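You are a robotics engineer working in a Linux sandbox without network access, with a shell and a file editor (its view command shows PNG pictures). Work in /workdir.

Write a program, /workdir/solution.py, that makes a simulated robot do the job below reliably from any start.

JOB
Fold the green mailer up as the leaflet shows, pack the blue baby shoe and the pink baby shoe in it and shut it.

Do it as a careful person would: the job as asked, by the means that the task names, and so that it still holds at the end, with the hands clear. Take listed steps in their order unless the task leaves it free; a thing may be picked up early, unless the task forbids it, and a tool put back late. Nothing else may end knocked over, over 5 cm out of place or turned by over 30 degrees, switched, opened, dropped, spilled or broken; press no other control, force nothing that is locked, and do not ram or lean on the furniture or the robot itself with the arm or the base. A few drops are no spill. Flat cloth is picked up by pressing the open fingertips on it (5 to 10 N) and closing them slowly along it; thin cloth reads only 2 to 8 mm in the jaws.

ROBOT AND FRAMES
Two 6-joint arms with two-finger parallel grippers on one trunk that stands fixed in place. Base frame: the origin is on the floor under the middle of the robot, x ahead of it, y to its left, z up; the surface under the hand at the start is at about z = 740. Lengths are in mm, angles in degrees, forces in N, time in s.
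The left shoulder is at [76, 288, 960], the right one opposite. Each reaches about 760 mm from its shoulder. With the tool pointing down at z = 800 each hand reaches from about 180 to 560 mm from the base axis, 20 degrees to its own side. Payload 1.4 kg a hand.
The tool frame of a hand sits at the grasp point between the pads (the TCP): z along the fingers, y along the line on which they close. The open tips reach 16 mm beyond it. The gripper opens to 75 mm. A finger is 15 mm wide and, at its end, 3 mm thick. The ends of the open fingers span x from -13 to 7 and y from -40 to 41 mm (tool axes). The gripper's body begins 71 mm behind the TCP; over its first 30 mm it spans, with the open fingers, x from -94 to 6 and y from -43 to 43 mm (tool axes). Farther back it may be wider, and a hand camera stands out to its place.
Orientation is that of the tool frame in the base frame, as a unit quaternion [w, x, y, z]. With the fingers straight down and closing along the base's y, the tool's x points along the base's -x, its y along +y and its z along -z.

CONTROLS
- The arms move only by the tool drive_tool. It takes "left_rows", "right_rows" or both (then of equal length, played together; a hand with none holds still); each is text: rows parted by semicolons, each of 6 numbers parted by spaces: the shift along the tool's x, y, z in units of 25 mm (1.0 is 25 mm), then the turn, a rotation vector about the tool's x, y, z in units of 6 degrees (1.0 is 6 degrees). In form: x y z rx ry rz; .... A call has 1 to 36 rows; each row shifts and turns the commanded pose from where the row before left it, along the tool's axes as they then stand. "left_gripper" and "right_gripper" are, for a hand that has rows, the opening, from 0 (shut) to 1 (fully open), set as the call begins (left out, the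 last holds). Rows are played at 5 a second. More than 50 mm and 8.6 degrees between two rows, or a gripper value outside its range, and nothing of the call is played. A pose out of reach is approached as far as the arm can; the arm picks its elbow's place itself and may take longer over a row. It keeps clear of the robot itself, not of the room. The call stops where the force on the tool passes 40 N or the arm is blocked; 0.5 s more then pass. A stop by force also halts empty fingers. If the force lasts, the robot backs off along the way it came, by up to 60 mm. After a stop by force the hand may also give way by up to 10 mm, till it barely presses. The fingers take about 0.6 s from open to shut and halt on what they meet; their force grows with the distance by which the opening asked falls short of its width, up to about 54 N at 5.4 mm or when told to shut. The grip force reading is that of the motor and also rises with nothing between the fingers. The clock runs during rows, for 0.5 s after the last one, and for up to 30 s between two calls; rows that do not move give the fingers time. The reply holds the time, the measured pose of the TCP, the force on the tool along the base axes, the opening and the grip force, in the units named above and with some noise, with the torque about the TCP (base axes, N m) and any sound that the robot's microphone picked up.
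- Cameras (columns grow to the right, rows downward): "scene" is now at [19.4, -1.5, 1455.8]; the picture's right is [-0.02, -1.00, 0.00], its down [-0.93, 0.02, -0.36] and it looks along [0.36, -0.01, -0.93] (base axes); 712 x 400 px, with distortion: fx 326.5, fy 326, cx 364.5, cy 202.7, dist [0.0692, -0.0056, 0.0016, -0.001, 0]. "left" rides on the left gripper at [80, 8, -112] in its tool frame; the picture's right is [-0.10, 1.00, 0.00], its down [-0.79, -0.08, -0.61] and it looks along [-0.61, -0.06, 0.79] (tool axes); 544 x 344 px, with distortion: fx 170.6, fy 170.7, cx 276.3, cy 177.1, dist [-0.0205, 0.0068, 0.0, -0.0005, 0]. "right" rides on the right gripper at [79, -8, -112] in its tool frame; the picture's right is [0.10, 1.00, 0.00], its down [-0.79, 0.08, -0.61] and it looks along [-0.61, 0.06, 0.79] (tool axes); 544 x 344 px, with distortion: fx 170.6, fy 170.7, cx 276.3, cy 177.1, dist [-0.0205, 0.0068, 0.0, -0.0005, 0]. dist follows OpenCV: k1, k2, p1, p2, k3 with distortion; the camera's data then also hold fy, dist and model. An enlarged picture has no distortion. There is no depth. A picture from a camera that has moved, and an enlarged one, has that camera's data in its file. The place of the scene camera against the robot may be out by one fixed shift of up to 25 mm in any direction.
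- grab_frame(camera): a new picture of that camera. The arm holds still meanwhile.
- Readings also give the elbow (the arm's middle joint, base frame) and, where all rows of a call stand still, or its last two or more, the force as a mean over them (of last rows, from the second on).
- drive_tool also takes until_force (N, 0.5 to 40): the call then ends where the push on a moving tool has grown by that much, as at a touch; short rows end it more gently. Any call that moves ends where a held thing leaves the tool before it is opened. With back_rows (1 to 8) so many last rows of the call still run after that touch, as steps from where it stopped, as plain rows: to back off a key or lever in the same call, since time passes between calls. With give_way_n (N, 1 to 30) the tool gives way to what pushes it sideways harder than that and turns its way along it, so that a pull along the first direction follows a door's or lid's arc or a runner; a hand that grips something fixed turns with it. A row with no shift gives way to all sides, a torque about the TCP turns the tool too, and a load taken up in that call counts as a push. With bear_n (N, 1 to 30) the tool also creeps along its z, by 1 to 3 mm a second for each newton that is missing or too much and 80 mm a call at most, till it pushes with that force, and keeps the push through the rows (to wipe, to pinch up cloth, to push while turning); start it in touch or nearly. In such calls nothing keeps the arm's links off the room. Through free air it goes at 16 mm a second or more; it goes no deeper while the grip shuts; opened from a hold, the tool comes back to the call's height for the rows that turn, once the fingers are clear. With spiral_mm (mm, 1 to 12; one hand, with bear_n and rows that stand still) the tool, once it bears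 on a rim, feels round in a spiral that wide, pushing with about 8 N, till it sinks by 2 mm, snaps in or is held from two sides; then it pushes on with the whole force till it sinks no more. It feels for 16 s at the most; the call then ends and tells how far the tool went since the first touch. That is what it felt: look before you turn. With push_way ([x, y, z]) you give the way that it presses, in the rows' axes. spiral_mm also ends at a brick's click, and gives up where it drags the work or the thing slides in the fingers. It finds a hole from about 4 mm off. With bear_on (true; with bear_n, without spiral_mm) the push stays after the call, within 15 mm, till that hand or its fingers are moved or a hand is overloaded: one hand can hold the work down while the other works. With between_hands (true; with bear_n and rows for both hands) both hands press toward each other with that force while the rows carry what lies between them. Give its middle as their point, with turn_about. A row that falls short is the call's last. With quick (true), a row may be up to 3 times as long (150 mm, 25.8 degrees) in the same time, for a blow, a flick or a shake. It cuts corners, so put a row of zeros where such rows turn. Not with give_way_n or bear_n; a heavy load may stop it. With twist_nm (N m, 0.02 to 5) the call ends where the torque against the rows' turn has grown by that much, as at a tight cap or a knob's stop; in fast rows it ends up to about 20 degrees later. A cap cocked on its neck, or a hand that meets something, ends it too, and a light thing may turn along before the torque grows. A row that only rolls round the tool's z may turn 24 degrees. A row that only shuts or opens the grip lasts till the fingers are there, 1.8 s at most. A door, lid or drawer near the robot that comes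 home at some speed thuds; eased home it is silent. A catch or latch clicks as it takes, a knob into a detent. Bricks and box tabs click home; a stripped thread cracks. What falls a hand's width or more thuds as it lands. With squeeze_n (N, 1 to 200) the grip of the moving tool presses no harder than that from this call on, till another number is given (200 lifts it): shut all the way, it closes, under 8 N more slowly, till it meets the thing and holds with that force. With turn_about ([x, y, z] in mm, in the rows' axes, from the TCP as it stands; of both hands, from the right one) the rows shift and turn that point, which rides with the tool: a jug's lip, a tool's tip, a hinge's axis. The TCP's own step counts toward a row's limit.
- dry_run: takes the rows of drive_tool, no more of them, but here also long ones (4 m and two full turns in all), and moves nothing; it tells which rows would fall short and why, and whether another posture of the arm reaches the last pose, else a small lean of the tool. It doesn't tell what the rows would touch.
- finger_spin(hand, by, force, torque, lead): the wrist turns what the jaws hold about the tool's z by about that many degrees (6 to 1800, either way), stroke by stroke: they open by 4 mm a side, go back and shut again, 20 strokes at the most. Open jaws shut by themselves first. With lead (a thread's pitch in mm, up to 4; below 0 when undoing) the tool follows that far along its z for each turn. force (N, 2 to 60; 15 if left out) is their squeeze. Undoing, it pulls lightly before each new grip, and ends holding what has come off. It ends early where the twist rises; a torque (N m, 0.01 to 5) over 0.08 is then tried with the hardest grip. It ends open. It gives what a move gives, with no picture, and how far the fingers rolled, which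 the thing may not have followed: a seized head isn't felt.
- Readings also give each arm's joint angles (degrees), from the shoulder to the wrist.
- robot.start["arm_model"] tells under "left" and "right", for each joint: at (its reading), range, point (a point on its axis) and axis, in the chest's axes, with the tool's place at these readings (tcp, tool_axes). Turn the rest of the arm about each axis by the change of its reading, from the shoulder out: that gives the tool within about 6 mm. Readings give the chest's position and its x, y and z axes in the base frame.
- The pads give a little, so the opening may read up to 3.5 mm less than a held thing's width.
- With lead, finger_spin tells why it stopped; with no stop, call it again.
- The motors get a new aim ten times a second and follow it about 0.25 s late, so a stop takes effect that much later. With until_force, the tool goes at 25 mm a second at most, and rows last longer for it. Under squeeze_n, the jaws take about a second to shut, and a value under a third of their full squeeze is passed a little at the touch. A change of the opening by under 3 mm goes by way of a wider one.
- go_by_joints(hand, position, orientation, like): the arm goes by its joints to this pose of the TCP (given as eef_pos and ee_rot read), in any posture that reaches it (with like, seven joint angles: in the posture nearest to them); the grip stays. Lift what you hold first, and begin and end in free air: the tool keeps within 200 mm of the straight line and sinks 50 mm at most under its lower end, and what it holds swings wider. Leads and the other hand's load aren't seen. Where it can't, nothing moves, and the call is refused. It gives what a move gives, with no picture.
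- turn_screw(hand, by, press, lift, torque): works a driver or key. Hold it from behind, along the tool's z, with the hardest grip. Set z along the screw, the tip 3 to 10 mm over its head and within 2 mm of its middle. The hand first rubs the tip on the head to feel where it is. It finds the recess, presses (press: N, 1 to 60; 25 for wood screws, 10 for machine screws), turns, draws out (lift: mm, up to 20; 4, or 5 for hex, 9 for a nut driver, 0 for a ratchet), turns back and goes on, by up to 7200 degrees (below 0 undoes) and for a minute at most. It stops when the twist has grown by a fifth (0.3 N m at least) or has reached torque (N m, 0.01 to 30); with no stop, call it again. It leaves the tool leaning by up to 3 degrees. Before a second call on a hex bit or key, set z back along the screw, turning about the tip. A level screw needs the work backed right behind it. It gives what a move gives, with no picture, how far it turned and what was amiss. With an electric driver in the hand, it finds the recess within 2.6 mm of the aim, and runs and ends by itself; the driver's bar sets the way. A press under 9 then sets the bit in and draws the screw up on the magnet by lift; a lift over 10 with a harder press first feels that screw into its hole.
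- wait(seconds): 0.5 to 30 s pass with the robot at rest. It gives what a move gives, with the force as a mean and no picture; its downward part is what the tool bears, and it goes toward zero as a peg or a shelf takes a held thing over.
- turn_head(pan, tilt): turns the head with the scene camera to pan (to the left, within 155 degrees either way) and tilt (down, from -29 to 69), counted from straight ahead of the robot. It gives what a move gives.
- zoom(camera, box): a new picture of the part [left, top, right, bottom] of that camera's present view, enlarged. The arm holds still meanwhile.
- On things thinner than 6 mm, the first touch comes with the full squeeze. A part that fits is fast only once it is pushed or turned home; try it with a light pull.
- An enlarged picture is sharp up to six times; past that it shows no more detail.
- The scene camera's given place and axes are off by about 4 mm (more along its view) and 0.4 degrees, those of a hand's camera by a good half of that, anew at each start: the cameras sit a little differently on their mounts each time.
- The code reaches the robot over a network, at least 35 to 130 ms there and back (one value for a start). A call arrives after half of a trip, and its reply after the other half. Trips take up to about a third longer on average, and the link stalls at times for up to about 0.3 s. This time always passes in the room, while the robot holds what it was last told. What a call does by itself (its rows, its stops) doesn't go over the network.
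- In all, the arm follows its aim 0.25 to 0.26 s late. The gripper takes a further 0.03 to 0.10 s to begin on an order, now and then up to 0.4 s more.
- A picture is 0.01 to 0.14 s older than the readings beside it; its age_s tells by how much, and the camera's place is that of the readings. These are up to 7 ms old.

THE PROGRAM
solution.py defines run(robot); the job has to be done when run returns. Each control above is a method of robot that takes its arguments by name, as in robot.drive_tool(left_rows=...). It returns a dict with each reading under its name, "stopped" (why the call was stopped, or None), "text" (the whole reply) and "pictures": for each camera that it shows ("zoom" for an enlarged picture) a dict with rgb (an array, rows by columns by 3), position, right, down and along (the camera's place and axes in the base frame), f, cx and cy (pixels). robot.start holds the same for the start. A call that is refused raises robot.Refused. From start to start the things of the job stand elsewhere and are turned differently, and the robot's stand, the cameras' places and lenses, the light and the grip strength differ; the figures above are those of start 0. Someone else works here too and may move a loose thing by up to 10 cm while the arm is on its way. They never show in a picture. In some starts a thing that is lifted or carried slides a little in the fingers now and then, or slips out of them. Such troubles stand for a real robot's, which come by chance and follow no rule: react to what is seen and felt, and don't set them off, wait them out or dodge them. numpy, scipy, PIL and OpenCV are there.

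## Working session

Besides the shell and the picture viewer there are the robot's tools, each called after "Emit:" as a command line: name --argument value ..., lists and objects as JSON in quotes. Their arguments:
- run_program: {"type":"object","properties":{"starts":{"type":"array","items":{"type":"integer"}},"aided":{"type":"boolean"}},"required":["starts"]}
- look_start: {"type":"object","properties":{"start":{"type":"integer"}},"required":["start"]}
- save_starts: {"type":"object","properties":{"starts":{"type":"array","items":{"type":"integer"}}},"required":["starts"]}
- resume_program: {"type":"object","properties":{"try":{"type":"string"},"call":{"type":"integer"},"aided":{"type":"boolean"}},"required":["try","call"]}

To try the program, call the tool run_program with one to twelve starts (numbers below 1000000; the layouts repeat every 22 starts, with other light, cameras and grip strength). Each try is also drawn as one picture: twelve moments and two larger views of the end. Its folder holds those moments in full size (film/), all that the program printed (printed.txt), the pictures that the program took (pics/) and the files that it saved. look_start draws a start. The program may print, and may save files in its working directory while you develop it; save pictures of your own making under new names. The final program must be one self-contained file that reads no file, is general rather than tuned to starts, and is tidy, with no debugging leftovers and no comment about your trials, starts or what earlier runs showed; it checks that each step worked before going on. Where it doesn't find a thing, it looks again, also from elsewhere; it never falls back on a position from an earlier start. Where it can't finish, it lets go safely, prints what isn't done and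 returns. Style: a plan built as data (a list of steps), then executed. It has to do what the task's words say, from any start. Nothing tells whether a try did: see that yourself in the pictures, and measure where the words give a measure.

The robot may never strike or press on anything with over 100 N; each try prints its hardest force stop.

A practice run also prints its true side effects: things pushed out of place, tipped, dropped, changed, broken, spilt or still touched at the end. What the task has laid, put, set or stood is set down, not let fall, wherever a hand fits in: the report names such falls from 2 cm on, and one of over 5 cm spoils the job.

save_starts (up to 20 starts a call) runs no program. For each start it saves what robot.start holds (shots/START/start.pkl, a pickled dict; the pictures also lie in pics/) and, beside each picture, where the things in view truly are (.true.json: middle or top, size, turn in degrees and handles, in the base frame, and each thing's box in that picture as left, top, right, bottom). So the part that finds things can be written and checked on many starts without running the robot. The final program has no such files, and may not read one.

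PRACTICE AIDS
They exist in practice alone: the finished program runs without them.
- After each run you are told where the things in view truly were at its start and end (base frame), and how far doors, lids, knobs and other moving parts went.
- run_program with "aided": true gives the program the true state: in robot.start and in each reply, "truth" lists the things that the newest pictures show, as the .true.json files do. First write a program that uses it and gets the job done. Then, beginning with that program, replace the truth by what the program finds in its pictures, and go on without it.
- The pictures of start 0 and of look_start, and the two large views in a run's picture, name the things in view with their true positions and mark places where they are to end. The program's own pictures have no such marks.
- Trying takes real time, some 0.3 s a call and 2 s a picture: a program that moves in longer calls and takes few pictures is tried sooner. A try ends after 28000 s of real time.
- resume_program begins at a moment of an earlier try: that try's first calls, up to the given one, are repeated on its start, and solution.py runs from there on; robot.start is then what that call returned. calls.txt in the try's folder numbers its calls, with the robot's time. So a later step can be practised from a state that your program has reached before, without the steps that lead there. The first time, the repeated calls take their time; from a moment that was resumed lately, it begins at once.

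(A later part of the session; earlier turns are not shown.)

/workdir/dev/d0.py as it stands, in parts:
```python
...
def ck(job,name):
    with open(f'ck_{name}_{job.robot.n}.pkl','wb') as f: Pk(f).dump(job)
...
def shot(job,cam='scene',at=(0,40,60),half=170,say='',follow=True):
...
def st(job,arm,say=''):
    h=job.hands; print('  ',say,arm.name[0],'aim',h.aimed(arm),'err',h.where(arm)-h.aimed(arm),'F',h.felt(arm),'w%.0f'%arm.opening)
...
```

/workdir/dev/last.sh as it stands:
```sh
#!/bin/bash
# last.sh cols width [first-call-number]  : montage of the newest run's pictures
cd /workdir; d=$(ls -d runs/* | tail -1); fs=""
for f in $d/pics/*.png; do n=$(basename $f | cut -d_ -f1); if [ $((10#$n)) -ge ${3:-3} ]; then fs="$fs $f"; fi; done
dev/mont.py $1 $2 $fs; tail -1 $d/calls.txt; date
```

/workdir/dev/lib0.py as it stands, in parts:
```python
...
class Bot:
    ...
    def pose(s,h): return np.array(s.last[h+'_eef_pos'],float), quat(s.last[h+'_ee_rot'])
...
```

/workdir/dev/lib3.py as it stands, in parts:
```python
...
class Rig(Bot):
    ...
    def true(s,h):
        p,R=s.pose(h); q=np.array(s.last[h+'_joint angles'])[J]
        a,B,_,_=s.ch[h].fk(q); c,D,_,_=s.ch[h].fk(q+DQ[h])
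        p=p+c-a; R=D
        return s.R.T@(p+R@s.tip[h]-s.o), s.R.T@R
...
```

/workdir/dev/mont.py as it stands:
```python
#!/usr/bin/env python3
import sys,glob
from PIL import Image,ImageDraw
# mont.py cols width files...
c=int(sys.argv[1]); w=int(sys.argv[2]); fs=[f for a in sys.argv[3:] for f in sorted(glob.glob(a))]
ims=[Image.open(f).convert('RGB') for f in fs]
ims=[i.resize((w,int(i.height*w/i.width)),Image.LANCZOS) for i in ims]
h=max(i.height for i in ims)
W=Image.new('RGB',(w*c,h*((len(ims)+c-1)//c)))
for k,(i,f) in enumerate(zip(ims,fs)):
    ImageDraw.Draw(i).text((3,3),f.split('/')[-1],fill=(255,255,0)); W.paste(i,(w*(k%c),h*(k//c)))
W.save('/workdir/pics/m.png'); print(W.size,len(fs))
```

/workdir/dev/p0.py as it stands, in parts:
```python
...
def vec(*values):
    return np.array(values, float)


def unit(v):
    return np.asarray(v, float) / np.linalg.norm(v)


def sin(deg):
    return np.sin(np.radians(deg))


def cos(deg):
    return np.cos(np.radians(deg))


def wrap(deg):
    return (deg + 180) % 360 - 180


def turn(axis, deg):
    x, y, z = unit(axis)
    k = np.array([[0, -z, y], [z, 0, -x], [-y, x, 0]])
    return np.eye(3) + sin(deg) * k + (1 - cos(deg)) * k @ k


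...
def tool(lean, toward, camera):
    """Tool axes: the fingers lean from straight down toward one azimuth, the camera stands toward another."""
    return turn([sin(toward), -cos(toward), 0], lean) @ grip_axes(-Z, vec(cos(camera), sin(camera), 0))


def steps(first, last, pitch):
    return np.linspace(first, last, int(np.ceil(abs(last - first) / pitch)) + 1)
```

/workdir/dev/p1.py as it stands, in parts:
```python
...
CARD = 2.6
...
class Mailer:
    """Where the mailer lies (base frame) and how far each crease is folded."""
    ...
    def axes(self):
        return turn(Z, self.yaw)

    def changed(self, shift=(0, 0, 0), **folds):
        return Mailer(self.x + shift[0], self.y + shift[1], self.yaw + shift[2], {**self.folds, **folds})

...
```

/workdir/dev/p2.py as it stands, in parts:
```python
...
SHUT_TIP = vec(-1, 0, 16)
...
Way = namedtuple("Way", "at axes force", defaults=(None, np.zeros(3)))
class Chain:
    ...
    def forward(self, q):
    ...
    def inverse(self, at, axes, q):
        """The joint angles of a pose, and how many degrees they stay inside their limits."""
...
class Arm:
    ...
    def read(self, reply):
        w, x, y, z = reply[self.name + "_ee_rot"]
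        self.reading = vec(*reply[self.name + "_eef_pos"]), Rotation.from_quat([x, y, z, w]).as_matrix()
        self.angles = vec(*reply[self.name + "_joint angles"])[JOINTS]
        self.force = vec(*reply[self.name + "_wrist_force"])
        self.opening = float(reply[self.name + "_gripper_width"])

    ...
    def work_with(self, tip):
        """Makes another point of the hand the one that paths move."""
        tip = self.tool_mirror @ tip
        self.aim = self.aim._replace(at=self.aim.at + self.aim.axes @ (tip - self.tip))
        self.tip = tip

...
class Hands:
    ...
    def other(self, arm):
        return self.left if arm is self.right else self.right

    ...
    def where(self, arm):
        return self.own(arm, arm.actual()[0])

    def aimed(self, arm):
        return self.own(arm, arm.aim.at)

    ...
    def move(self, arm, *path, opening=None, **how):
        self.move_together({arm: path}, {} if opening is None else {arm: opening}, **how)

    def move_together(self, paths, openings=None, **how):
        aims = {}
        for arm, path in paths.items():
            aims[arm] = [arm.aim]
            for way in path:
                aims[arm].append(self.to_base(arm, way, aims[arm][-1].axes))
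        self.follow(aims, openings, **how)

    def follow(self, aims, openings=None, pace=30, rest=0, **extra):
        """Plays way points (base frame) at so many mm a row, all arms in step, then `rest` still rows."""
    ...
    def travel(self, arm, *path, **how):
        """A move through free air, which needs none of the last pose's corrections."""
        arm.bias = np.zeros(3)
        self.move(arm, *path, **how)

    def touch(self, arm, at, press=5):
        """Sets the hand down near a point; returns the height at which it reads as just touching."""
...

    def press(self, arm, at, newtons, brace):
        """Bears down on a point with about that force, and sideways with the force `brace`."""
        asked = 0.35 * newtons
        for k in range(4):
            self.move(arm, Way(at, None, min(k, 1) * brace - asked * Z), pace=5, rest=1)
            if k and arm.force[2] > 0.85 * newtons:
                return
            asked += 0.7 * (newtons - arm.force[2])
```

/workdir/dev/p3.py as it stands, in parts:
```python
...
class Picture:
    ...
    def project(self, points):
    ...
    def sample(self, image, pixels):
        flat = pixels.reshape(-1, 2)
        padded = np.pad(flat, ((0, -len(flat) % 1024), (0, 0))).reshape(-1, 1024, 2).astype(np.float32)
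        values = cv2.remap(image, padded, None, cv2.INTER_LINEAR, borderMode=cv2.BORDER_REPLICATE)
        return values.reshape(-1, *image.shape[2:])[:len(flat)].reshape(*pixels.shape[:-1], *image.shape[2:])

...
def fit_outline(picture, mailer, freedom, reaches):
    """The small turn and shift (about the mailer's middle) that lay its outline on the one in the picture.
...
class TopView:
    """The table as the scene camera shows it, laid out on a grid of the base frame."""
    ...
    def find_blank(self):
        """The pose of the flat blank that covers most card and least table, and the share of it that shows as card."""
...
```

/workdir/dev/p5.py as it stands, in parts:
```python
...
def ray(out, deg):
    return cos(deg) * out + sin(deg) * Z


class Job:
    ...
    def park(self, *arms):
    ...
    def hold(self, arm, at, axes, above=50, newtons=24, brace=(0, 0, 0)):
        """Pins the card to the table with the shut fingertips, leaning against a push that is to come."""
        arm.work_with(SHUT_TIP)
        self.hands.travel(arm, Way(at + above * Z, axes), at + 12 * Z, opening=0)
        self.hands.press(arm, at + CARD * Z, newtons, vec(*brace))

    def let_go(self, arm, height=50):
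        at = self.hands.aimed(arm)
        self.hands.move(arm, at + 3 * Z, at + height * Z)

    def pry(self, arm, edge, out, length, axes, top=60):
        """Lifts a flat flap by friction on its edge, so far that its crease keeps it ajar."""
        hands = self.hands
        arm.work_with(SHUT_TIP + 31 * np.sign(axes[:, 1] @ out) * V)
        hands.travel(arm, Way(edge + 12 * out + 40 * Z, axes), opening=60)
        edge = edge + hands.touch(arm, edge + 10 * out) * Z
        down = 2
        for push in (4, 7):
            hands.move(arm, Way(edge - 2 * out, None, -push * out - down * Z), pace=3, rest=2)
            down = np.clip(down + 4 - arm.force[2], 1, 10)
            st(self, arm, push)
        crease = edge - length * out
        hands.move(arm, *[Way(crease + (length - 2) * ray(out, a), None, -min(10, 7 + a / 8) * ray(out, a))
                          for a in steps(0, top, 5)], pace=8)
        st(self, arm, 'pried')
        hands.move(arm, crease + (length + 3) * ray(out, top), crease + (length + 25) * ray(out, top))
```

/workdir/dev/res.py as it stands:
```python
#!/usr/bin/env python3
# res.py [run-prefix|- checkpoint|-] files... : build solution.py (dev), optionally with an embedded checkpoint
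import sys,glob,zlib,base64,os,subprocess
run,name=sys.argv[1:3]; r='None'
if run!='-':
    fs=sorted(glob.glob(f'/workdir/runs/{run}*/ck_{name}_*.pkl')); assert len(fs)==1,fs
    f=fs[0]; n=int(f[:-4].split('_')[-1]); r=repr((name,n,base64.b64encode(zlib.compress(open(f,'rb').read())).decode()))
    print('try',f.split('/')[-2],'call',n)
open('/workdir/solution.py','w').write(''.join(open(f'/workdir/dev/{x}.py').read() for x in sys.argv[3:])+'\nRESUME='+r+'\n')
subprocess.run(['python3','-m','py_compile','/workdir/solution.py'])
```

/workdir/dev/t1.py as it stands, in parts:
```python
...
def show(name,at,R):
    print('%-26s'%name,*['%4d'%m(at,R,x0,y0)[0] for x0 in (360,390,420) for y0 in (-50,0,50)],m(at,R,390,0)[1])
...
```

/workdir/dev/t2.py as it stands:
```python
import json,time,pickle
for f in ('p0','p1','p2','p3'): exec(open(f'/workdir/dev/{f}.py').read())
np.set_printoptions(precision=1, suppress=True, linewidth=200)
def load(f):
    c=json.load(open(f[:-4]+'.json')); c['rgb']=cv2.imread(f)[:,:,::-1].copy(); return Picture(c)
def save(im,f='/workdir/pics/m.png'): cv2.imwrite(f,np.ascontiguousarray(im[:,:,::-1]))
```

```bash
cd /workdir; ls runs/028*/film runs/028*/pics | head -60 | tr '\n' ' '; tail -22 runs/028*/calls.txt | tr '\n' ';'; dev/mont.py 2 700 runs/028*/film/*1[01]* $(ls runs/028*/pics/*zoom.png | tail -4 | head -2)
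```

```text
runs/028_start12/film: 00_75s.png 01_82s.png 02_87s.png 03_100s.png 04_106s.png 05_112s.png 06_120s.png 07_128s.png 08_136s.png 09_151s.png 10_159s.png 11_159s.png  runs/028_start12/pics: 051_zoom.json 051_zoom.png 056_zoom.json 056_zoom.png 071_zoom.json 071_zoom.png 076_zoom.json 076_zoom.png 091_zoom.json 091_zoom.png 096_zoom.json 096_zoom.png 105_zoom.json 105_zoom.png 108_zoom.json 108_zoom.png 110_zoom.json 110_zoom.png 113_zoom.json 113_zoom.png 67 126.3 s drive_tool;68 127.7 s drive_tool;69 129.9 s drive_tool;70 130.0 s zoom;71 132.9 s drive_tool;72 134.3 s drive_tool;73 135.5 s drive_tool;74 135.6 s zoom;75 140.5 s drive_tool;76 141.9 s drive_tool;77 142.9 s drive_tool;78 144.7 s drive_tool;79 146.1 s drive_tool;80 148.1 s drive_tool;81 150.3 s drive_tool;82 150.5 s zoom;83 153.3 s drive_tool;84 153.4 s zoom;85 155.4 s drive_tool;86 155.6 s zoom;87 158.6 s drive_tool;88 158.7 s zoom;(1400, 1748) 7
```

```bash
cd /workdir; dev/mont.py 2 700 runs/028*/pics/096_zoom.png runs/028*/pics/105_zoom.png
```

```text
(1400, 391) 2
```

View /workdir/pics/m.png

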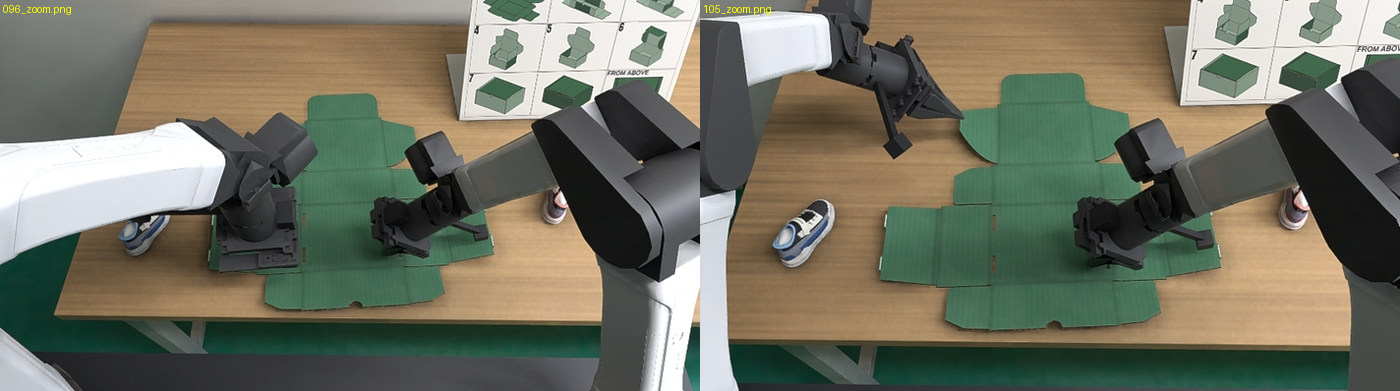

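```bash
cd /workdir/dev; cat > e.py <<'EOF'
def experiment(job,at):
    h=job.hands; L,R=h.both
    job.hold(R,vec(50,-40,0),tool(40,180,0),above=40); shot(job,half=300)
    T=tool(50,160,-110); L.work_with(SHUT_TIP)
    h.travel(L,Way(vec(170,150,120),T),vec(155,210,25),opening=0)
    f=h.touch(L,vec(152,210,3)); print('floor',f)
    h.move(L,vec(152,210,f+2),vec(122,210,f+2),pace=8,rest=1); st(job,L)
    def arc(a):
        k=np.clip(a/25,0,1); return Way(vec(122-14*k,63.7,0)+148*ray(V,a),tool(50+18*k,160+10*k,-110+10*k))
    for a,b in ((2,25),(30,60),(65,90),(90,120)):
        h.move(L,*[arc(x) for x in steps(a,b,6)],pace=15,rest=1); st(job,L); shot(job,half=250,follow=False)
    h.move(L,*[arc(x) for x in steps(120,85,6)],arc(85).at+60*U,pace=15); shot(job,half=250); ck(job,'back')
EOF
./res.py 028 pried p0 p1 p2 p3 p5 d0 e; python3 -c "
exec(open('t1.py').read().split('if __name__')[0])
for a in (0,12,25,60,90,120):
  k=np.clip(a/25,0,1); show('a%d'%a,vec(122-14*k,63.7+148*cos(a),148*sin(a)),tool(50+18*k,160+10*k,-110+10*k))
"
```

```text
try 028_start12 call 70
[[-148.  -88.    2.  -88.    2. -118.]
 [ 173.  118.  175.   88.  178.  118.]]
[[  60. -300.  919.]
 [  78. -291.  960.]
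 [ 110. -275. 1222.]
 [ 335. -163. 1238.]
 [ 371. -146. 1164.]
 [ 336. -163. 1129.]] [ 292. -162.  997.] [[ 233. -137.   77.]
 [ 215. -127.   36.]
 [ 183. -110. -226.]
 [ -44.    1. -240.]
 [ -80.   17. -166.]
 [ -44.    0. -131.]]
a0                           41   43   46   41   43   42  -99   19   18 [ 3. 75. 54. 26. 45. 34.]
a12                          31   33   36   31   33   36  -99   11   18 [ 2. 75. 52. 27. 36. 32.]
a25                          20   22   25   20   22   25  -99   11   25 [ 2. 74. 52. 27. 25. 29.]
a60                          20   23   26   20   22   26   20   22   25 [ 2. 51. 81. 20. 25. 30.]
a90                          20   23   27   20   23   27   20   23   26 [  3.  35. 106.  10.  25.  31.]
a120                         20   23   29   20   23   28   20   23   27 [  3.  26. 128.  -4.  25.  32.]
```

Emit:
resume_program --try "028_start12" --call 70 --aided true

```text
start 12: the program ran to its end; ended at 163 s after 20 calls; force stops 0; side effects: shoe mailer is still touched; picture: runs/029_start12/film.png
truly, at the start (base frame, mm): green mailer middle [386.0, -37.0, 741.0], turned -80.0 degrees; blue baby shoe middle [400.0, 349.0, 768.0], turned -22.0 degrees; green mailer inside top [390.0, -37.0, 743.0], turned -80.0 degrees; pink baby shoe middle [468.0, -381.0, 768.0], turned -26.0 degrees; green mailer right front ear middle [309.0, -167.0, 741.0], turned to -0.0 degrees (shut 90.0, open 0.0); green mailer left wall top middle [356.0, 125.0, 741.0], turned to 0.0 degrees (shut 90.0, open 0.0); green mailer left inner wall middle [349.0, 163.0, 741.0], turned to 0.0 degrees (shut 90.0, open 0.0); green mailer left outer wall middle [363.0, 86.0, 741.0], turned to -0.0 degrees (shut 90.0, open 0.0); green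 mailer left front ear middle [268.0, 57.0, 741.0], turned to -0.0 degrees (shut 90.0, open 0.0); green mailer front wall middle [288.0, -55.0, 741.0], turned to 0.0 degrees (shut 90.0, open 0.0); green mailer right outer wall middle [409.0, -160.0, 741.0], turned to 0.0 degrees (shut 90.0, open 0.0); green mailer right wall top middle [416.0, -199.0, 741.0], turned to 0.0 degrees (shut 90.0, open 0.0); green mailer right inner wall middle [423.0, -238.0, 741.0], turned to 0.0 degrees (shut 90.0, open 0.0); green mailer left back ear middle [463.0, 93.0, 741.0], turned to 0.0 degrees (shut 90.0, open 0.0); green mailer right back ear middle [504.0, -131.0, 741.0], turned to 0.0 degrees (shut 90.0, open 0.0); green mailer back wall middle [485.0, -19.0, 741.0], turned to -0.0 degrees (shut 90.0, open 0.0)
truly, at the end (base frame, mm): green mailer middle [394.0, -4.0, 741.0], turned -87.0 degrees; blue baby shoe middle [400.0, 349.0, 768.0], turned -22.0 degrees; green mailer inside top [398.0, -4.0, 743.0], turned -87.0 degrees; pink baby shoe middle [468.0, -381.0, 768.0], turned -26.0 degrees; green mailer right front ear middle [302.0, -124.0, 742.0], turned to 0.0 degrees (shut 90.0, open 0.0); green mailer right outer wall middle [401.0, -129.0, 742.0], turned to 0.1 degrees (shut 90.0, open 0.0); green mailer front wall middle [294.0, -10.0, 742.0], turned to 0.7 degrees (shut 90.0, open 0.0); green mailer right wall top middle [404.0, -169.0, 742.0], turned to 0.1 degrees (shut 90.0, open 0.0); green mailer right inner wall middle [406.0, -207.0, 751.0], turned to 15.1 degrees (shut 90.0, open 0.0); green mailer right back ear middle [495.0, -112.0, 759.0], turned to 0.1 degrees (shut 90.0, open 0.0); green mailer left back ear middle [482.0, 115.0, 759.0],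 turned to 0.2 degrees (shut 90.0, open 0.0); green mailer left lid wing middle [564.0, 107.0, 818.0], turned to 29.7 degrees (shut 90.0, open 0.0); green mailer back wall middle [490.0, 2.0, 759.0], turned to 28.8 degrees (shut 90.0, open 0.0); green mailer left inner wall middle [382.0, 198.0, 750.0], turned to 13.7 degrees (shut 90.0, open 0.0); green mailer left wall top middle [384.0, 160.0, 742.0], turned to 0.2 degrees (shut 90.0, open 0.0); green mailer left outer wall middle [386.0, 121.0, 742.0], turned to 0.0 degrees (shut 90.0, open 0.0)
truly, parts that move: green mailer right front ear turns from 90 (shut) to 0 (open) degrees: -0 at the start, -0 to -0 on the way, 0 at the end; green mailer left wall top turns from 90 (shut) to 0 (open) degrees: 0 at the start, 0 to 0.2 on the way, 0.2 at the end; green mailer left inner wall turns from 90 (shut) to 0 (open) degrees: 0 at the start, 0 to 13.7 on the way, 13.7 at the end; green mailer left outer wall turns from 90 (shut) to 0 (open) degrees: -0 at the start, -0 to 0.1 on the way, 0 at the end; green mailer left front ear turns from 90 (shut) to 0 (open) degrees: -0 at the start, -0 to -0 on the way, 0 at the end; green mailer front wall turns from 90 (shut) to 0 (open) degrees: 0 at the start, 0 to 0.7 on the way, 0.7 at the end; green mailer right outer wall turns from 90 (shut) to 0 (open) degrees: 0 at the start, 0 to 0.1 on the way, 0.1 at the end; green mailer right wall top turns from 90 (shut) to 0 (open) degrees: 0 at the start, 0 to 0.1 on the way, 0.1 at the end
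 [74]  392,-6,-86  Linn=14 Rinn=15 
floor -4.783949783211496
    l aim [122.  210.   -2.8] err [ 2.8 -0.6 -1.3] F [ 1.2 -3.5  1.6] w0
    l aim [108.  197.8  62.5] err [  2.9   1.2 -14.3] F [ 0.3  2.5 -1.9] w0
 [82]  394,-6,-87  bac=11 Lwin=37 lid=4 Rinn=15 
    l aim [108.  137.7 128.2] err [  4.5   4.1 -11.4] F [ 2.3  4.5 -2.4] w0
 [84]  394,-5,-87  bac=47 Lwin=39 lid=7 Rinn=15 
    l aim [108.   63.7 148. ] err [ 1.2  4.5 -5.6] F [ 1.5  4.3 -0.6] w0
 [86]  394,-5,-87  bac=82 Lwin=36 lid=7 Rinn=15 
    l aim [108.  -10.3 128.2] err [-2.2 -0.  -3.6] F [ 0.6  1.9 -1.8] w0
 [88]  394,-4,-87  bac=29 Linn=14 Rinn=15 
 [90]  394,-4,-87  bac=29 Linn=14 Lwin=30 Rinn=15
```

```bash
cd /workdir; dev/last.sh 3 600 70
```

```text
(1800, 1005) 7
90 163.2 s zoom
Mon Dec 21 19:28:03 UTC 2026
```

View /workdir/pics/m.png

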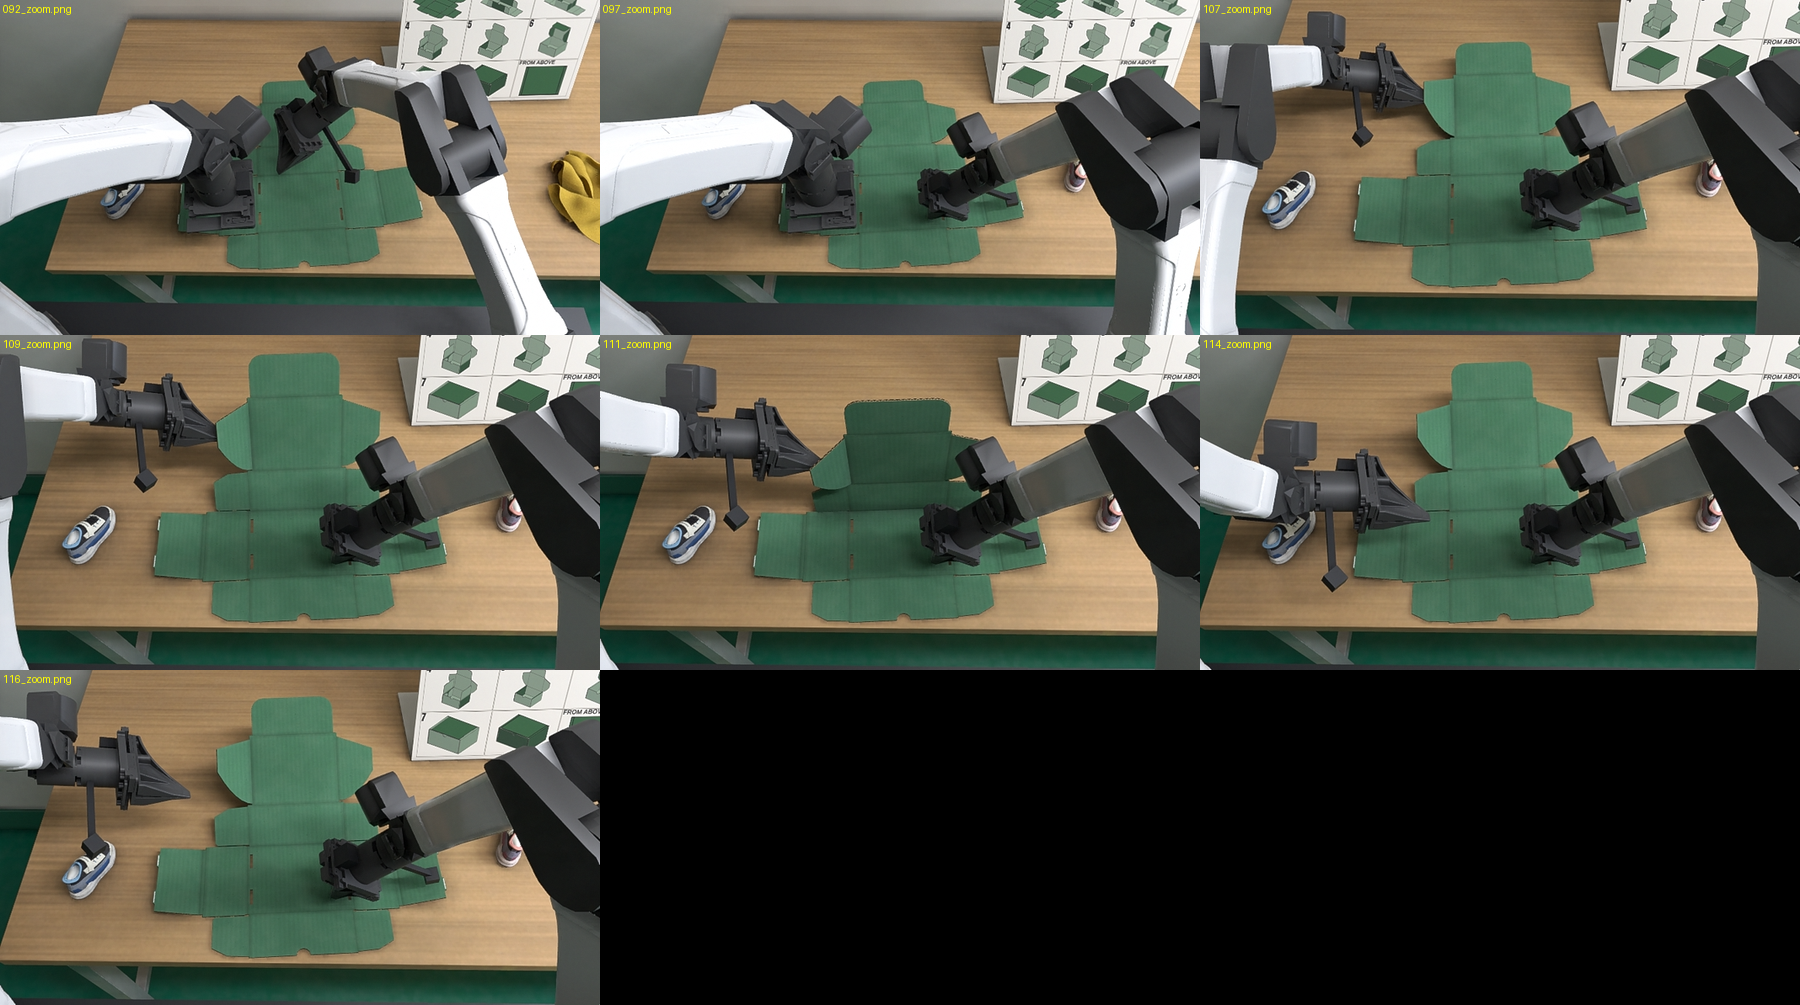

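```bash
cd /workdir/dev; python3 - <<'EOF'
s=open('p5.py').read()
a=s.index("        down = 2\n"); b=s.index("        crease = edge - length")
s=s[:a]+'''        hands.move(arm, *[Way(edge - 2 * out, None, -push * out - down * Z) for push, down in ((4, 4), (6, 5), (8, 5))],
                   pace=3, rest=2)
        st(self, arm, 'push')
'''+s[b:]
s=s.replace('''hands.move(arm, *[Way(crease + (length - 2) * ray(out, a), None, -min(10, 7 + a / 8) * ray(out, a))''','''hands.move(arm, *[Way(edge - 2 * out, None, -8 * out - down * Z) for down in (4, 3, 2, 1)],
                   *[Way(crease + (length - 2) * ray(out, a), None, -min(10, 8 + a / 10) * ray(out, a))''')
open('p5.py','w').write(s)
EOF
cat > e.py <<'EOF'
def experiment(job,at):
    h=job.hands; L,R=h.both
    if at=='wing':
        job.hold(R,vec(-45,50,0),tool(45,190,-60),above=70,brace=(0,-4,0)); shot(job,half=300)
        T=tool(7,90,0)
        h.travel(L,Way(vec(120,-140,90),T))
        job.pry(L,vec(60,-136,0),-V,72.3,T)
        h.move(L,vec(170,-100,120)); job.let_go(R,40); shot(job,half=300)
        ck(job,'pried')
    job.hold(R,vec(50,-40,0),tool(38,145,-35),above=40); shot(job,half=300)
    T=tool(50,160,-110); L.work_with(SHUT_TIP)
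    h.travel(L,Way(vec(170,150,120),T),vec(155,210,25),opening=0)
    f=h.touch(L,vec(152,210,3)); print('floor',f)
    h.move(L,vec(152,210,f+2),vec(122,210,f+2),pace=8,rest=1); st(job,L)
    def arc(a):
        k=np.clip(a/25,0,1); return Way(vec(122-14*k,63.7,0)+148*ray(V,a),tool(50+18*k,160+10*k,-110+10*k))
    for a,b in ((2,90),(90,105),(105,120)):
        h.move(L,*[arc(x) for x in steps(a,b,6)],pace=15,rest=1); st(job,L); shot(job,half=250,follow=False)
    h.move(L,*[arc(x) for x in steps(120,70,6)],pace=15); shot(job,half=250)
    h.move(L,arc(70).at+60*U,pace=15); shot(job,half=250); ck(job,'back')
EOF
./res.py 028 wing p0 p1 p2 p3 p5 d0 e
```

```text
try 028_start12 call 54
```

Emit:
resume_program --try "028_start12" --call 54 --aided true

```text
start 12: the program ran to its end; ended at 137 s after 20 calls; force stops 1, the hardest at 40 N; side effects: shoe mailer is still touched; picture: runs/030_start12/film.png
truly, at the start (base frame, mm): green mailer middle [386.0, -37.0, 741.0], turned -80.0 degrees; blue baby shoe middle [400.0, 349.0, 768.0], turned -22.0 degrees; green mailer inside top [390.0, -37.0, 743.0], turned -80.0 degrees; pink baby shoe middle [468.0, -381.0, 768.0], turned -26.0 degrees; green mailer right front ear middle [309.0, -167.0, 741.0], turned to -0.0 degrees (shut 90.0, open 0.0); green mailer left wall top middle [356.0, 125.0, 741.0], turned to 0.0 degrees (shut 90.0, open 0.0); green mailer left inner wall middle [349.0, 163.0, 741.0], turned to 0.0 degrees (shut 90.0, open 0.0); green mailer left outer wall middle [363.0, 86.0, 741.0], turned to -0.0 degrees (shut 90.0, open 0.0); green mailer left front ear middle [268.0, 57.0, 741.0], turned to -0.0 degrees (shut 90.0, open 0.0); green mailer front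 wall middle [288.0, -55.0, 741.0], turned to 0.0 degrees (shut 90.0, open 0.0); green mailer right outer wall middle [409.0, -160.0, 741.0], turned to 0.0 degrees (shut 90.0, open 0.0); green mailer right wall top middle [416.0, -199.0, 741.0], turned to 0.0 degrees (shut 90.0, open 0.0); green mailer right inner wall middle [423.0, -238.0, 741.0], turned to 0.0 degrees (shut 90.0, open 0.0); green mailer left back ear middle [463.0, 93.0, 741.0], turned to 0.0 degrees (shut 90.0, open 0.0); green mailer right back ear middle [504.0, -131.0, 741.0], turned to 0.0 degrees (shut 90.0, open 0.0); green mailer back wall middle [485.0, -19.0, 741.0], turned to -0.0 degrees (shut 90.0, open 0.0)
truly, at the end (base frame, mm): green mailer middle [394.0, -4.0, 741.0], turned -86.0 degrees; blue baby shoe middle [400.0, 349.0, 768.0], turned -22.0 degrees; green mailer inside top [398.0, -4.0, 743.0], turned -86.0 degrees; pink baby shoe middle [468.0, -381.0, 768.0], turned -26.0 degrees; green mailer right front ear middle [303.0, -125.0, 742.0], turned to 0.0 degrees (shut 90.0, open 0.0); green mailer front wall middle [294.0, -11.0, 742.0], turned to 0.2 degrees (shut 90.0, open 0.0); green mailer right outer wall middle [403.0, -129.0, 742.0], turned to 0.0 degrees (shut 90.0, open 0.0); green mailer right wall top middle [406.0, -169.0, 742.0], turned to 0.1 degrees (shut 90.0, open 0.0); green mailer left front ear middle [287.0, 103.0, 742.0], turned to 0.0 degrees (shut 90.0, open 0.0); green mailer left inner wall middle [380.0, 198.0, 750.0], turned to 13.7 degrees (shut 90.0, open 0.0); green mailer right inner wall middle [408.0, -207.0, 751.0], turned to 15.1 degrees (shut 90.0, open 0.0); green mailer left wall top middle [383.0, 160.0, 742.0], turned to 0.2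 degrees (shut 90.0, open 0.0); green mailer left outer wall middle [386.0, 121.0, 742.0], turned to 0.0 degrees (shut 90.0, open 0.0); green mailer right back ear middle [501.0, -111.0, 742.0], turned to 0.1 degrees (shut 90.0, open 0.0); green mailer back wall middle [495.0, 3.0, 742.0], turned to -0.0 degrees (shut 90.0, open 0.0); green mailer left back ear middle [485.0, 116.0, 742.0], turned to 0.3 degrees (shut 90.0, open 0.0)
truly, parts that move: green mailer right front ear turns from 90 (shut) to 0 (open) degrees: -0 at the start, -0 to -0 on the way, 0 at the end; green mailer left wall top turns from 90 (shut) to 0 (open) degrees: 0 at the start, 0 to 0.2 on the way, 0.2 at the end; green mailer left inner wall turns from 90 (shut) to 0 (open) degrees: 0 at the start, 0 to 13.7 on the way, 13.7 at the end; green mailer left outer wall turns from 90 (shut) to 0 (open) degrees: -0 at the start, -0 to 0.2 on the way, 0 at the end; green mailer left front ear turns from 90 (shut) to 0 (open) degrees: -0 at the start, -0 to -0 on the way, 0 at the end; green mailer front wall turns from 90 (shut) to 0 (open) degrees: 0 at the start, 0 to 0.2 on the way, 0.2 at the end; green mailer right outer wall turns from 90 (shut) to 0 (open) degrees: 0 at the start, 0 to 0 on the way, 0 at the end; green mailer right wall top turns from 90 (shut) to 0 (open) degrees: 0 at the start, 0 to 0.1 on the way, 0.1 at the end
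 [59]  392,-6,-86  Linn=14 Lwin=16 
   push l aim [  60.  -134.    -5.8] err [ 2.4 -8.5  1.3] F [ -3.8 -15.   11.9] w59
   pried l aim [ 60.  -98.9  55.1] err [-0.3 17.6 -7.3] F [ 0.7 -2.3 -0.1] w60
 [71]  392,-6,-86  Linn=14 Lwin=16 
FAILED a move was cut short (stopped in row 4 (right hand): the force on the tool passed its limit at 40 N (the readings are from after the stop); the commanded pose is now the measured one) ['hold:573', 'press:401', 'move:322', 'move_together:330', 'follow:354']
    l aim [ 170. -100.  120.] err [ 0.1  2.2 -3. ] F [-1.1  0.1  0. ] w60
    r aim [ 51.3 -45.1   6. ] err [0. 0. 0.] F [ 2.6 -2.5  3.6] w0
 [74]  394,-4,-86  Linn=14 Rinn=15
```

```bash
cd /workdir/dev; cat > t4.py <<'EOF'
exec(open('/workdir/dev/t2.py').read())
ims=[]
for n in range(20):
    c=load(f'/workdir/shots/{n}/pics/000_scene.png'); T={t['name']:t for t in json.load(open(f'/workdir/shots/{n}/pics/000_scene.true.json'))['things']}['green mailer']
    m,s=TopView(c).find_blank(); R,sh,k=fit_outline(c,m,(0,1,2,5),(15,8,5)); o=R@m.origin+sh
    c.eye=c.eye+vec(*T['centre'][:2],740)-o
    t=TopView(c); lab,k=ndimage.label(ndimage.binary_opening(t.table,iterations=2)); sz=np.bincount(lab.ravel()); big=(sz>600); big[0]=False; top=big[lab]
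    first=np.where(top.any(0),top.argmax(0),999); ok=(np.abs(t.YS)<450)&(first<999)
    print(n,'front',t.XS[0]+4*np.percentile(first[ok],[5,15,30]),'left',t.YS[np.where(top[:120].any(0))[0].max()])
    im=c.sample(c.rgb,c.project(t.points)); im[top]=im[top]*0.7+[0,0,70]; ims.append(im[::-1,::-1].astype(np.uint8))
save(np.vstack([np.hstack(ims[i:i+4]) for i in range(0,20,4)]))
EOF
python3 t4.py
cat > e.py <<'EOF'
def experiment(job,at):
    h=job.hands; L,R=h.both
    for p,T in ((vec(50,-40,CARD),tool(38,145,-35)),(vec(50,-40,CARD),tool(30,180,-90))):
        h.travel(R,Way(p+50*Z,T),p+12*Z,opening=0); st(job,R); print(R.angles)
        for z in (8,5,2,0):
            h.move(R,p+z*Z,pace=5,rest=1); st(job,R)
        for f in (3,6,9):
            h.move(R,Way(p,None,-f*Z),pace=5,rest=1); st(job,R,f); print('      dq',R.chain.inverse(*R.told,R.angles)[0]-R.angles,'tau',np.cross(R.chain.forward(R.angles)[3],R.reading[0]-R.chain.forward(R.angles)[2])@R.force/1000+R.chain.forward(R.angles)[3]@job.robot.last['right_torque'])
        h.move(R,p+40*Z)
EOF
./res.py 028 wing p0 p1 p2 p3 p5 d0 e
```

```text
0 front [192. 192. 192.] left 412.0
1 front [244. 244. 244.] left 564.0
2 front [240. 244. 244.] left 568.0
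3 front [244. 244. 244.] left 416.0
4 front [192. 192. 192.] left 516.0
5 front [188. 188. 192.] left 516.0
6 front [192. 192. 192.] left 512.0
7 front [240. 240. 240.] left 516.0
8 front [192. 192. 192.] left 516.0
9 front [188. 188. 188.] left 512.0
10 front [192. 192. 192.] left 516.0
11 front [292. 292. 292.] left 464.0
12 front [240. 240. 240.] left 464.0
13 front [292. 292. 292.] left 564.0
14 front [196. 196. 196.] left 360.0
15 front [192. 192. 196.] left 464.0
16 front [188. 188. 192.] left 416.0
17 front [292. 292. 292.] left 564.0
18 front [240. 244. 244.] left 560.0
19 front [244. 244. 244.] left 464.0
try 028_start12 call 54
```

Emit:
resume_program --try "028_start12" --call 54 --aided true

```text
start 12: the program ran to its end; ended at 127 s after 18 calls; force stops 0; side effects: none; picture: runs/031_start12/film.png
truly, at the start (base frame, mm): green mailer middle [386.0, -37.0, 741.0], turned -80.0 degrees; blue baby shoe middle [400.0, 349.0, 768.0], turned -22.0 degrees; green mailer inside top [390.0, -37.0, 743.0], turned -80.0 degrees; pink baby shoe middle [468.0, -381.0, 768.0], turned -26.0 degrees; green mailer right front ear middle [309.0, -167.0, 741.0], turned to -0.0 degrees (shut 90.0, open 0.0); green mailer left wall top middle [356.0, 125.0, 741.0], turned to 0.0 degrees (shut 90.0, open 0.0); green mailer left inner wall middle [349.0, 163.0, 741.0], turned to 0.0 degrees (shut 90.0, open 0.0); green mailer left outer wall middle [363.0, 86.0, 741.0], turned to -0.0 degrees (shut 90.0, open 0.0); green mailer left front ear middle [268.0, 57.0, 741.0], turned to -0.0 degrees (shut 90.0, open 0.0); green mailer front wall middle [288.0, -55.0, 741.0], turned to 0.0 degrees (shut 90.0, open 0.0); green mailer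 right outer wall middle [409.0, -160.0, 741.0], turned to 0.0 degrees (shut 90.0, open 0.0); green mailer right wall top middle [416.0, -199.0, 741.0], turned to 0.0 degrees (shut 90.0, open 0.0); green mailer right inner wall middle [423.0, -238.0, 741.0], turned to 0.0 degrees (shut 90.0, open 0.0); green mailer left back ear middle [463.0, 93.0, 741.0], turned to 0.0 degrees (shut 90.0, open 0.0); green mailer right back ear middle [504.0, -131.0, 741.0], turned to 0.0 degrees (shut 90.0, open 0.0); green mailer back wall middle [485.0, -19.0, 741.0], turned to -0.0 degrees (shut 90.0, open 0.0)
truly, at the end (base frame, mm): green mailer middle [394.0, -6.0, 742.0], turned -86.0 degrees; blue baby shoe middle [400.0, 349.0, 768.0], turned -22.0 degrees; green mailer inside top [398.0, -5.0, 743.0], turned -86.0 degrees; pink baby shoe middle [468.0, -381.0, 768.0], turned -26.0 degrees; green mailer right outer wall middle [403.0, -130.0, 742.0], turned to 0.0 degrees (shut 90.0, open 0.0); green mailer right front ear middle [303.0, -127.0, 742.0], turned to 0.0 degrees (shut 90.0, open 0.0); green mailer front wall middle [294.0, -13.0, 742.0], turned to 0.1 degrees (shut 90.0, open 0.0); green mailer right wall top middle [406.0, -170.0, 742.0], turned to 0.1 degrees (shut 90.0, open 0.0); green mailer left lid wing middle [585.0, 112.0, 749.0], turned to 16.2 degrees (shut 90.0, open 0.0); green mailer left back ear middle [484.0, 115.0, 742.0], turned to 0.1 degrees (shut 90.0, open 0.0); green mailer right inner wall middle [409.0, -208.0, 751.0], turned to 15.2 degrees (shut 90.0, open 0.0); green mailer right back ear middle [501.0, -112.0, 742.0], turned to 0.2 degrees (shut 90.0, open 0.0); green mailer back wall middle [494.0, 2.0, 742.0], turned to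 -0.0 degrees (shut 90.0, open 0.0); green mailer left outer wall middle [384.0, 119.0, 742.0], turned to -0.0 degrees (shut 90.0, open 0.0); green mailer lid middle [593.0, 9.0, 742.0], turned to -0.0 degrees (shut 90.0, open 0.0); green mailer left wall top middle [381.0, 159.0, 742.0], turned to 0.2 degrees (shut 90.0, open 0.0)
truly, parts that move: green mailer right front ear turns from 90 (shut) to 0 (open) degrees: -0 at the start, -0 to -0 on the way, 0 at the end; green mailer left wall top turns from 90 (shut) to 0 (open) degrees: 0 at the start, 0 to 0.2 on the way, 0.2 at the end; green mailer left inner wall turns from 90 (shut) to 0 (open) degrees: 0 at the start, 0 to 13.7 on the way, 13.7 at the end; green mailer left outer wall turns from 90 (shut) to 0 (open) degrees: -0 at the start, -0 to -0 on the way, -0 at the end; green mailer left front ear turns from 90 (shut) to 0 (open) degrees: -0 at the start, -0 to -0 on the way, 0 at the end; green mailer front wall turns from 90 (shut) to 0 (open) degrees: 0 at the start, 0 to 0.1 on the way, 0.1 at the end; green mailer right outer wall turns from 90 (shut) to 0 (open) degrees: 0 at the start, 0 to 0 on the way, 0 at the end; green mailer right wall top turns from 90 (shut) to 0 (open) degrees: 0 at the start, 0 to 0.1 on the way, 0.1 at the end
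    r aim [ 50.  -40.   14.6] err [ 2.  -2.5 -2.5] F [-0.4 -0.1  1.6] w0
[ 33.8  25.9 134.7 -13.6  74.6 -22.5]
    r aim [ 50.  -40.   10.6] err [-0.3 -0.1 -0.9] F [0.1 0.6 1.9] w0
    r aim [ 50.  -40.    7.6] err [ 0.2 -0.4 -1. ] F [ 0.4 -0.6  1.1] w0
    r aim [ 50.  -40.    4.6] err [-0.1 -0.   1.5] F [ 0.4 -2.2  7. ] w0
    r aim [ 50.  -40.    2.6] err [-1.9  0.5  3.2] F [ 3.3 -3.5  9.9] w0
   3 r aim [ 50.  -40.    2.6] err [-2.   0.4  2.8] F [ 3.1 -2.5 12.4] w0
      dq [-0.2  0.9  0.   1.   0.4 -0.4] tau [-0.4 -3.6 -1.2 -0.4 -0.1  0. ]
   6 r aim [ 50.  -40.    2.6] err [-1.3  0.5  2.1] F [ 3.8 -4.3 16.8] w0
      dq [ 0.   1.   0.1  1.8  0.9 -0.4] tau [-0.3 -4.8 -1.4 -0.5 -0.3  0. ]
   9 r aim [ 50.  -40.    2.6] err [-1.8 -0.3  2.1] F [ 4.6 -4.1 17.6] w0
      dq [-0.1  1.3  0.   3.   1.2 -0.4] tau [-0.6 -5.  -1.5 -0.6 -0.2  0. ]
    r aim [ 50.  -40.   14.6] err [ 2.5 -3.5 -0.9] F [ 0.3 -0.   1.1] w0
[ 23.7  39.2 109.4  21.9  62.1  19.4]
    r aim [ 50.  -40.   10.6] err [ 1.4 -0.9 -1.1] F [ 0.  -1.2  1. ] w0
    r aim [ 50.  -40.    7.6] err [ 1.2 -0.6 -0.4] F [-0.7 -0.3  1.7] w0
    r aim [ 50.  -40.    4.6] err [ 0.8 -0.5 -0.2] F [-0.1 -1.   0.2] w0
    r aim [ 50.  -40.    2.6] err [ 1.  -0.6  0.2] F [-0.  -0.7  1. ] w0
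   3 r aim [ 50.  -40.    2.6] err [ 0.9 -0.9 -0.4] F [0.8 0.2 5.6] w0
      dq [-0.1  0.4 -0.  -0.2  0.8 -0.2] tau [-0.3 -1.9 -0.9  0.1 -0.4  0.1]
   6 r aim [ 50.  -40.    2.6] err [ 1.  -1.7 -1.6] F [1.4 0.  9.8] w0
      dq [ 0.   0.7 -0.1  0.2  2.3 -0.6] tau [-0.4 -3.3 -1.5  0.1 -0.7  0.1]
   9 r aim [ 50.  -40.    2.6] err [ 1.1 -2.  -2.2] F [ 2.3  2.7 13.7] w0
      dq [ 0.   0.8 -0.1  0.6  3.8 -1.1] tau [-1.3 -5.  -3.  -0.3 -0.8  0.2]
```

```bash
cd /workdir/dev; python3 - <<'EOF'
s=open('p2.py').read()
a=s.index("    def press(")
s=s[:a]+'''    def press(self, points, newtons, brace=(0, 0, 0)):
        """Bears down with shut fingertips on a point for each arm, and sideways with the force `brace`."""
        points = {arm: at + np.abs(arm.aim.axes[2]) @ [6, 3, 0] * Z for arm, at in points.items()}
        self.move_together({arm: [at - Z] for arm, at in points.items()}, pace=3, rest=1)
        asked = dict.fromkeys(points, 0)
        for _ in range(4):
            for arm in points:
                asked[arm] += min(0.6 * (newtons - arm.force[2]), 10)
            self.move_together({arm: [Way(at - Z, None, brace - asked[arm] * Z)] for arm, at in points.items()},
                               pace=3, rest=1)
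            if min(arm.force[2] for arm in points) > 0.85 * newtons:
                return
'''
open('p2.py','w').write(s)
s=open('p5.py').read()
s=s.replace("self.hands.travel(arm, Way(at + above * Z, axes), at + 12 * Z, opening=0)","self.hands.travel(arm, Way(at + above * Z, axes), at + 16 * Z, opening=0)")
s=s.replace("self.hands.press(arm, at + CARD * Z, newtons, vec(*brace))","self.hands.press({arm: at + CARD * Z}, newtons, vec(*brace))")
s=s.replace("for push, down in ((4, 4), (6, 5), (8, 5))]","for push, down in ((4, 3), (6, 4), (8, 5))]")
s+='''
    def slide(self, goal, arms):
        """Moves the blank, which the arms press on, to a pose nearby."""
        hands, start = self.hands, self.hands.frame
        change = vec(goal.x - start.x, goal.y - start.y, wrap(goal.yaw - start.yaw))
        aims = {arm: [arm.aim] for arm in arms}
        for arm in arms:
            own, bearing = start.axes.T @ (arm.aim.at - start.origin), arm.aim.force[2] * Z
            poses = [start.changed(t * change) for t in np.linspace(0, 1, 3 + int(abs(change[2]) / 10))]
            path = [pose.origin + pose.axes @ own for pose in poses]
            for at, before in zip(path, [2 * path[0] - path[1]] + path):
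                aims[arm].append(Way(at, arm.aim.axes, bearing + 3.5 * unit(at - before)))
        hands.follow(aims, pace=12, rest=1)
        hands.frame = goal
'''
open('p5.py','w').write(s)
EOF
cat > e.py <<'EOF'
def experiment(job,at):
    h=job.hands; L,R=h.both
    if at is None:
        job.robot.turn_head(pan=0,tilt=60); job.park(); shot(job,half=300)
        T=tool(28,180,-90); p=vec(75,0,CARD)
        h.move_together({a:[Way(p+90*U+120*Z,T),p+14*Z] for a in h.both},{L:0,R:0})
        h.press({L:p,R:p},10)
        for a in h.both: st(job,a)
        for k in range(2):
            job.slide(Mailer(402,0,-90),h.both); shot(job)
        h.move_together({a:[h.aimed(a)+4*Z,p+60*Z+90*U] for a in h.both})
        shot(job,half=300); ck(job,'flat')
    for a in (R,L):
        o=h.other(a); T=tool(7,180,-90)
        h.travel(a,Way(vec(260,0,90),T))
        job.hold(o,vec(-110,0,0),tool(40,180,-90),brace=(-2,0,0)); shot(job,half=300)
        job.pry(a,vec(236.8,0,0),U,73,T); 
        job.let_go(o,60); h.move(o,vec(100,0,100)); shot(job,half=300)
    ck(job,'inner')
    h.travel(L,vec(200,100,120))
    job.hold(R,vec(0,185,0),tool(38,125,-80),above=90,brace=(-2,0,0)); shot(job,half=300)
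    T=turn(V,7)@turn(Z,-8)@tool(22,90,-90)
    h.travel(L,Way(vec(170,190,90),T))
    job.pry(L,vec(139.5,203,0),U,62.5,T,top=50)
    h.move(L,vec(170,150,110)); job.let_go(R,60); shot(job,half=300); ck(job,'wing')
    job.hold(R,vec(-45,50,0),tool(45,190,-60),above=70,brace=(0,-4,0)); shot(job,half=300)
    T=tool(7,90,0)
    h.travel(L,Way(vec(120,-140,90),T))
    job.pry(L,vec(60,-136,0),-V,72.3,T)
    h.move(L,vec(170,-100,120)); job.let_go(R,40); shot(job,half=300)
    ck(job,'pried')
    job.hold(R,vec(50,-40,0),tool(38,145,-35),above=40,newtons=16); shot(job,half=300)
    T=tool(50,160,-110); L.work_with(SHUT_TIP)
    h.travel(L,Way(vec(170,150,120),T),vec(155,210,25),opening=0)
    f=h.touch(L,vec(152,210,3)); print('floor',f)
    h.move(L,vec(152,210,f+2),vec(122,210,f+2),pace=8,rest=1); st(job,L)
    def arc(a):
        k=np.clip(a/25,0,1); return Way(vec(122-14*k,63.7,0)+148*ray(V,a),tool(50+18*k,160+10*k,-110+10*k))
    for a,b in ((2,90),(90,105),(105,120)):
        h.move(L,*[arc(x) for x in steps(a,b,6)],pace=15,rest=1); shot(job,half=250,follow=False)
    h.move(L,*[arc(x) for x in steps(120,70,6)],pace=15); shot(job,half=250)
    h.move(L,arc(70).at+60*U,pace=15); shot(job,half=250); ck(job,'back')
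EOF
./res.py - - p0 p1 p2 p3 p5 d0 e
```

```text
(no output)
```

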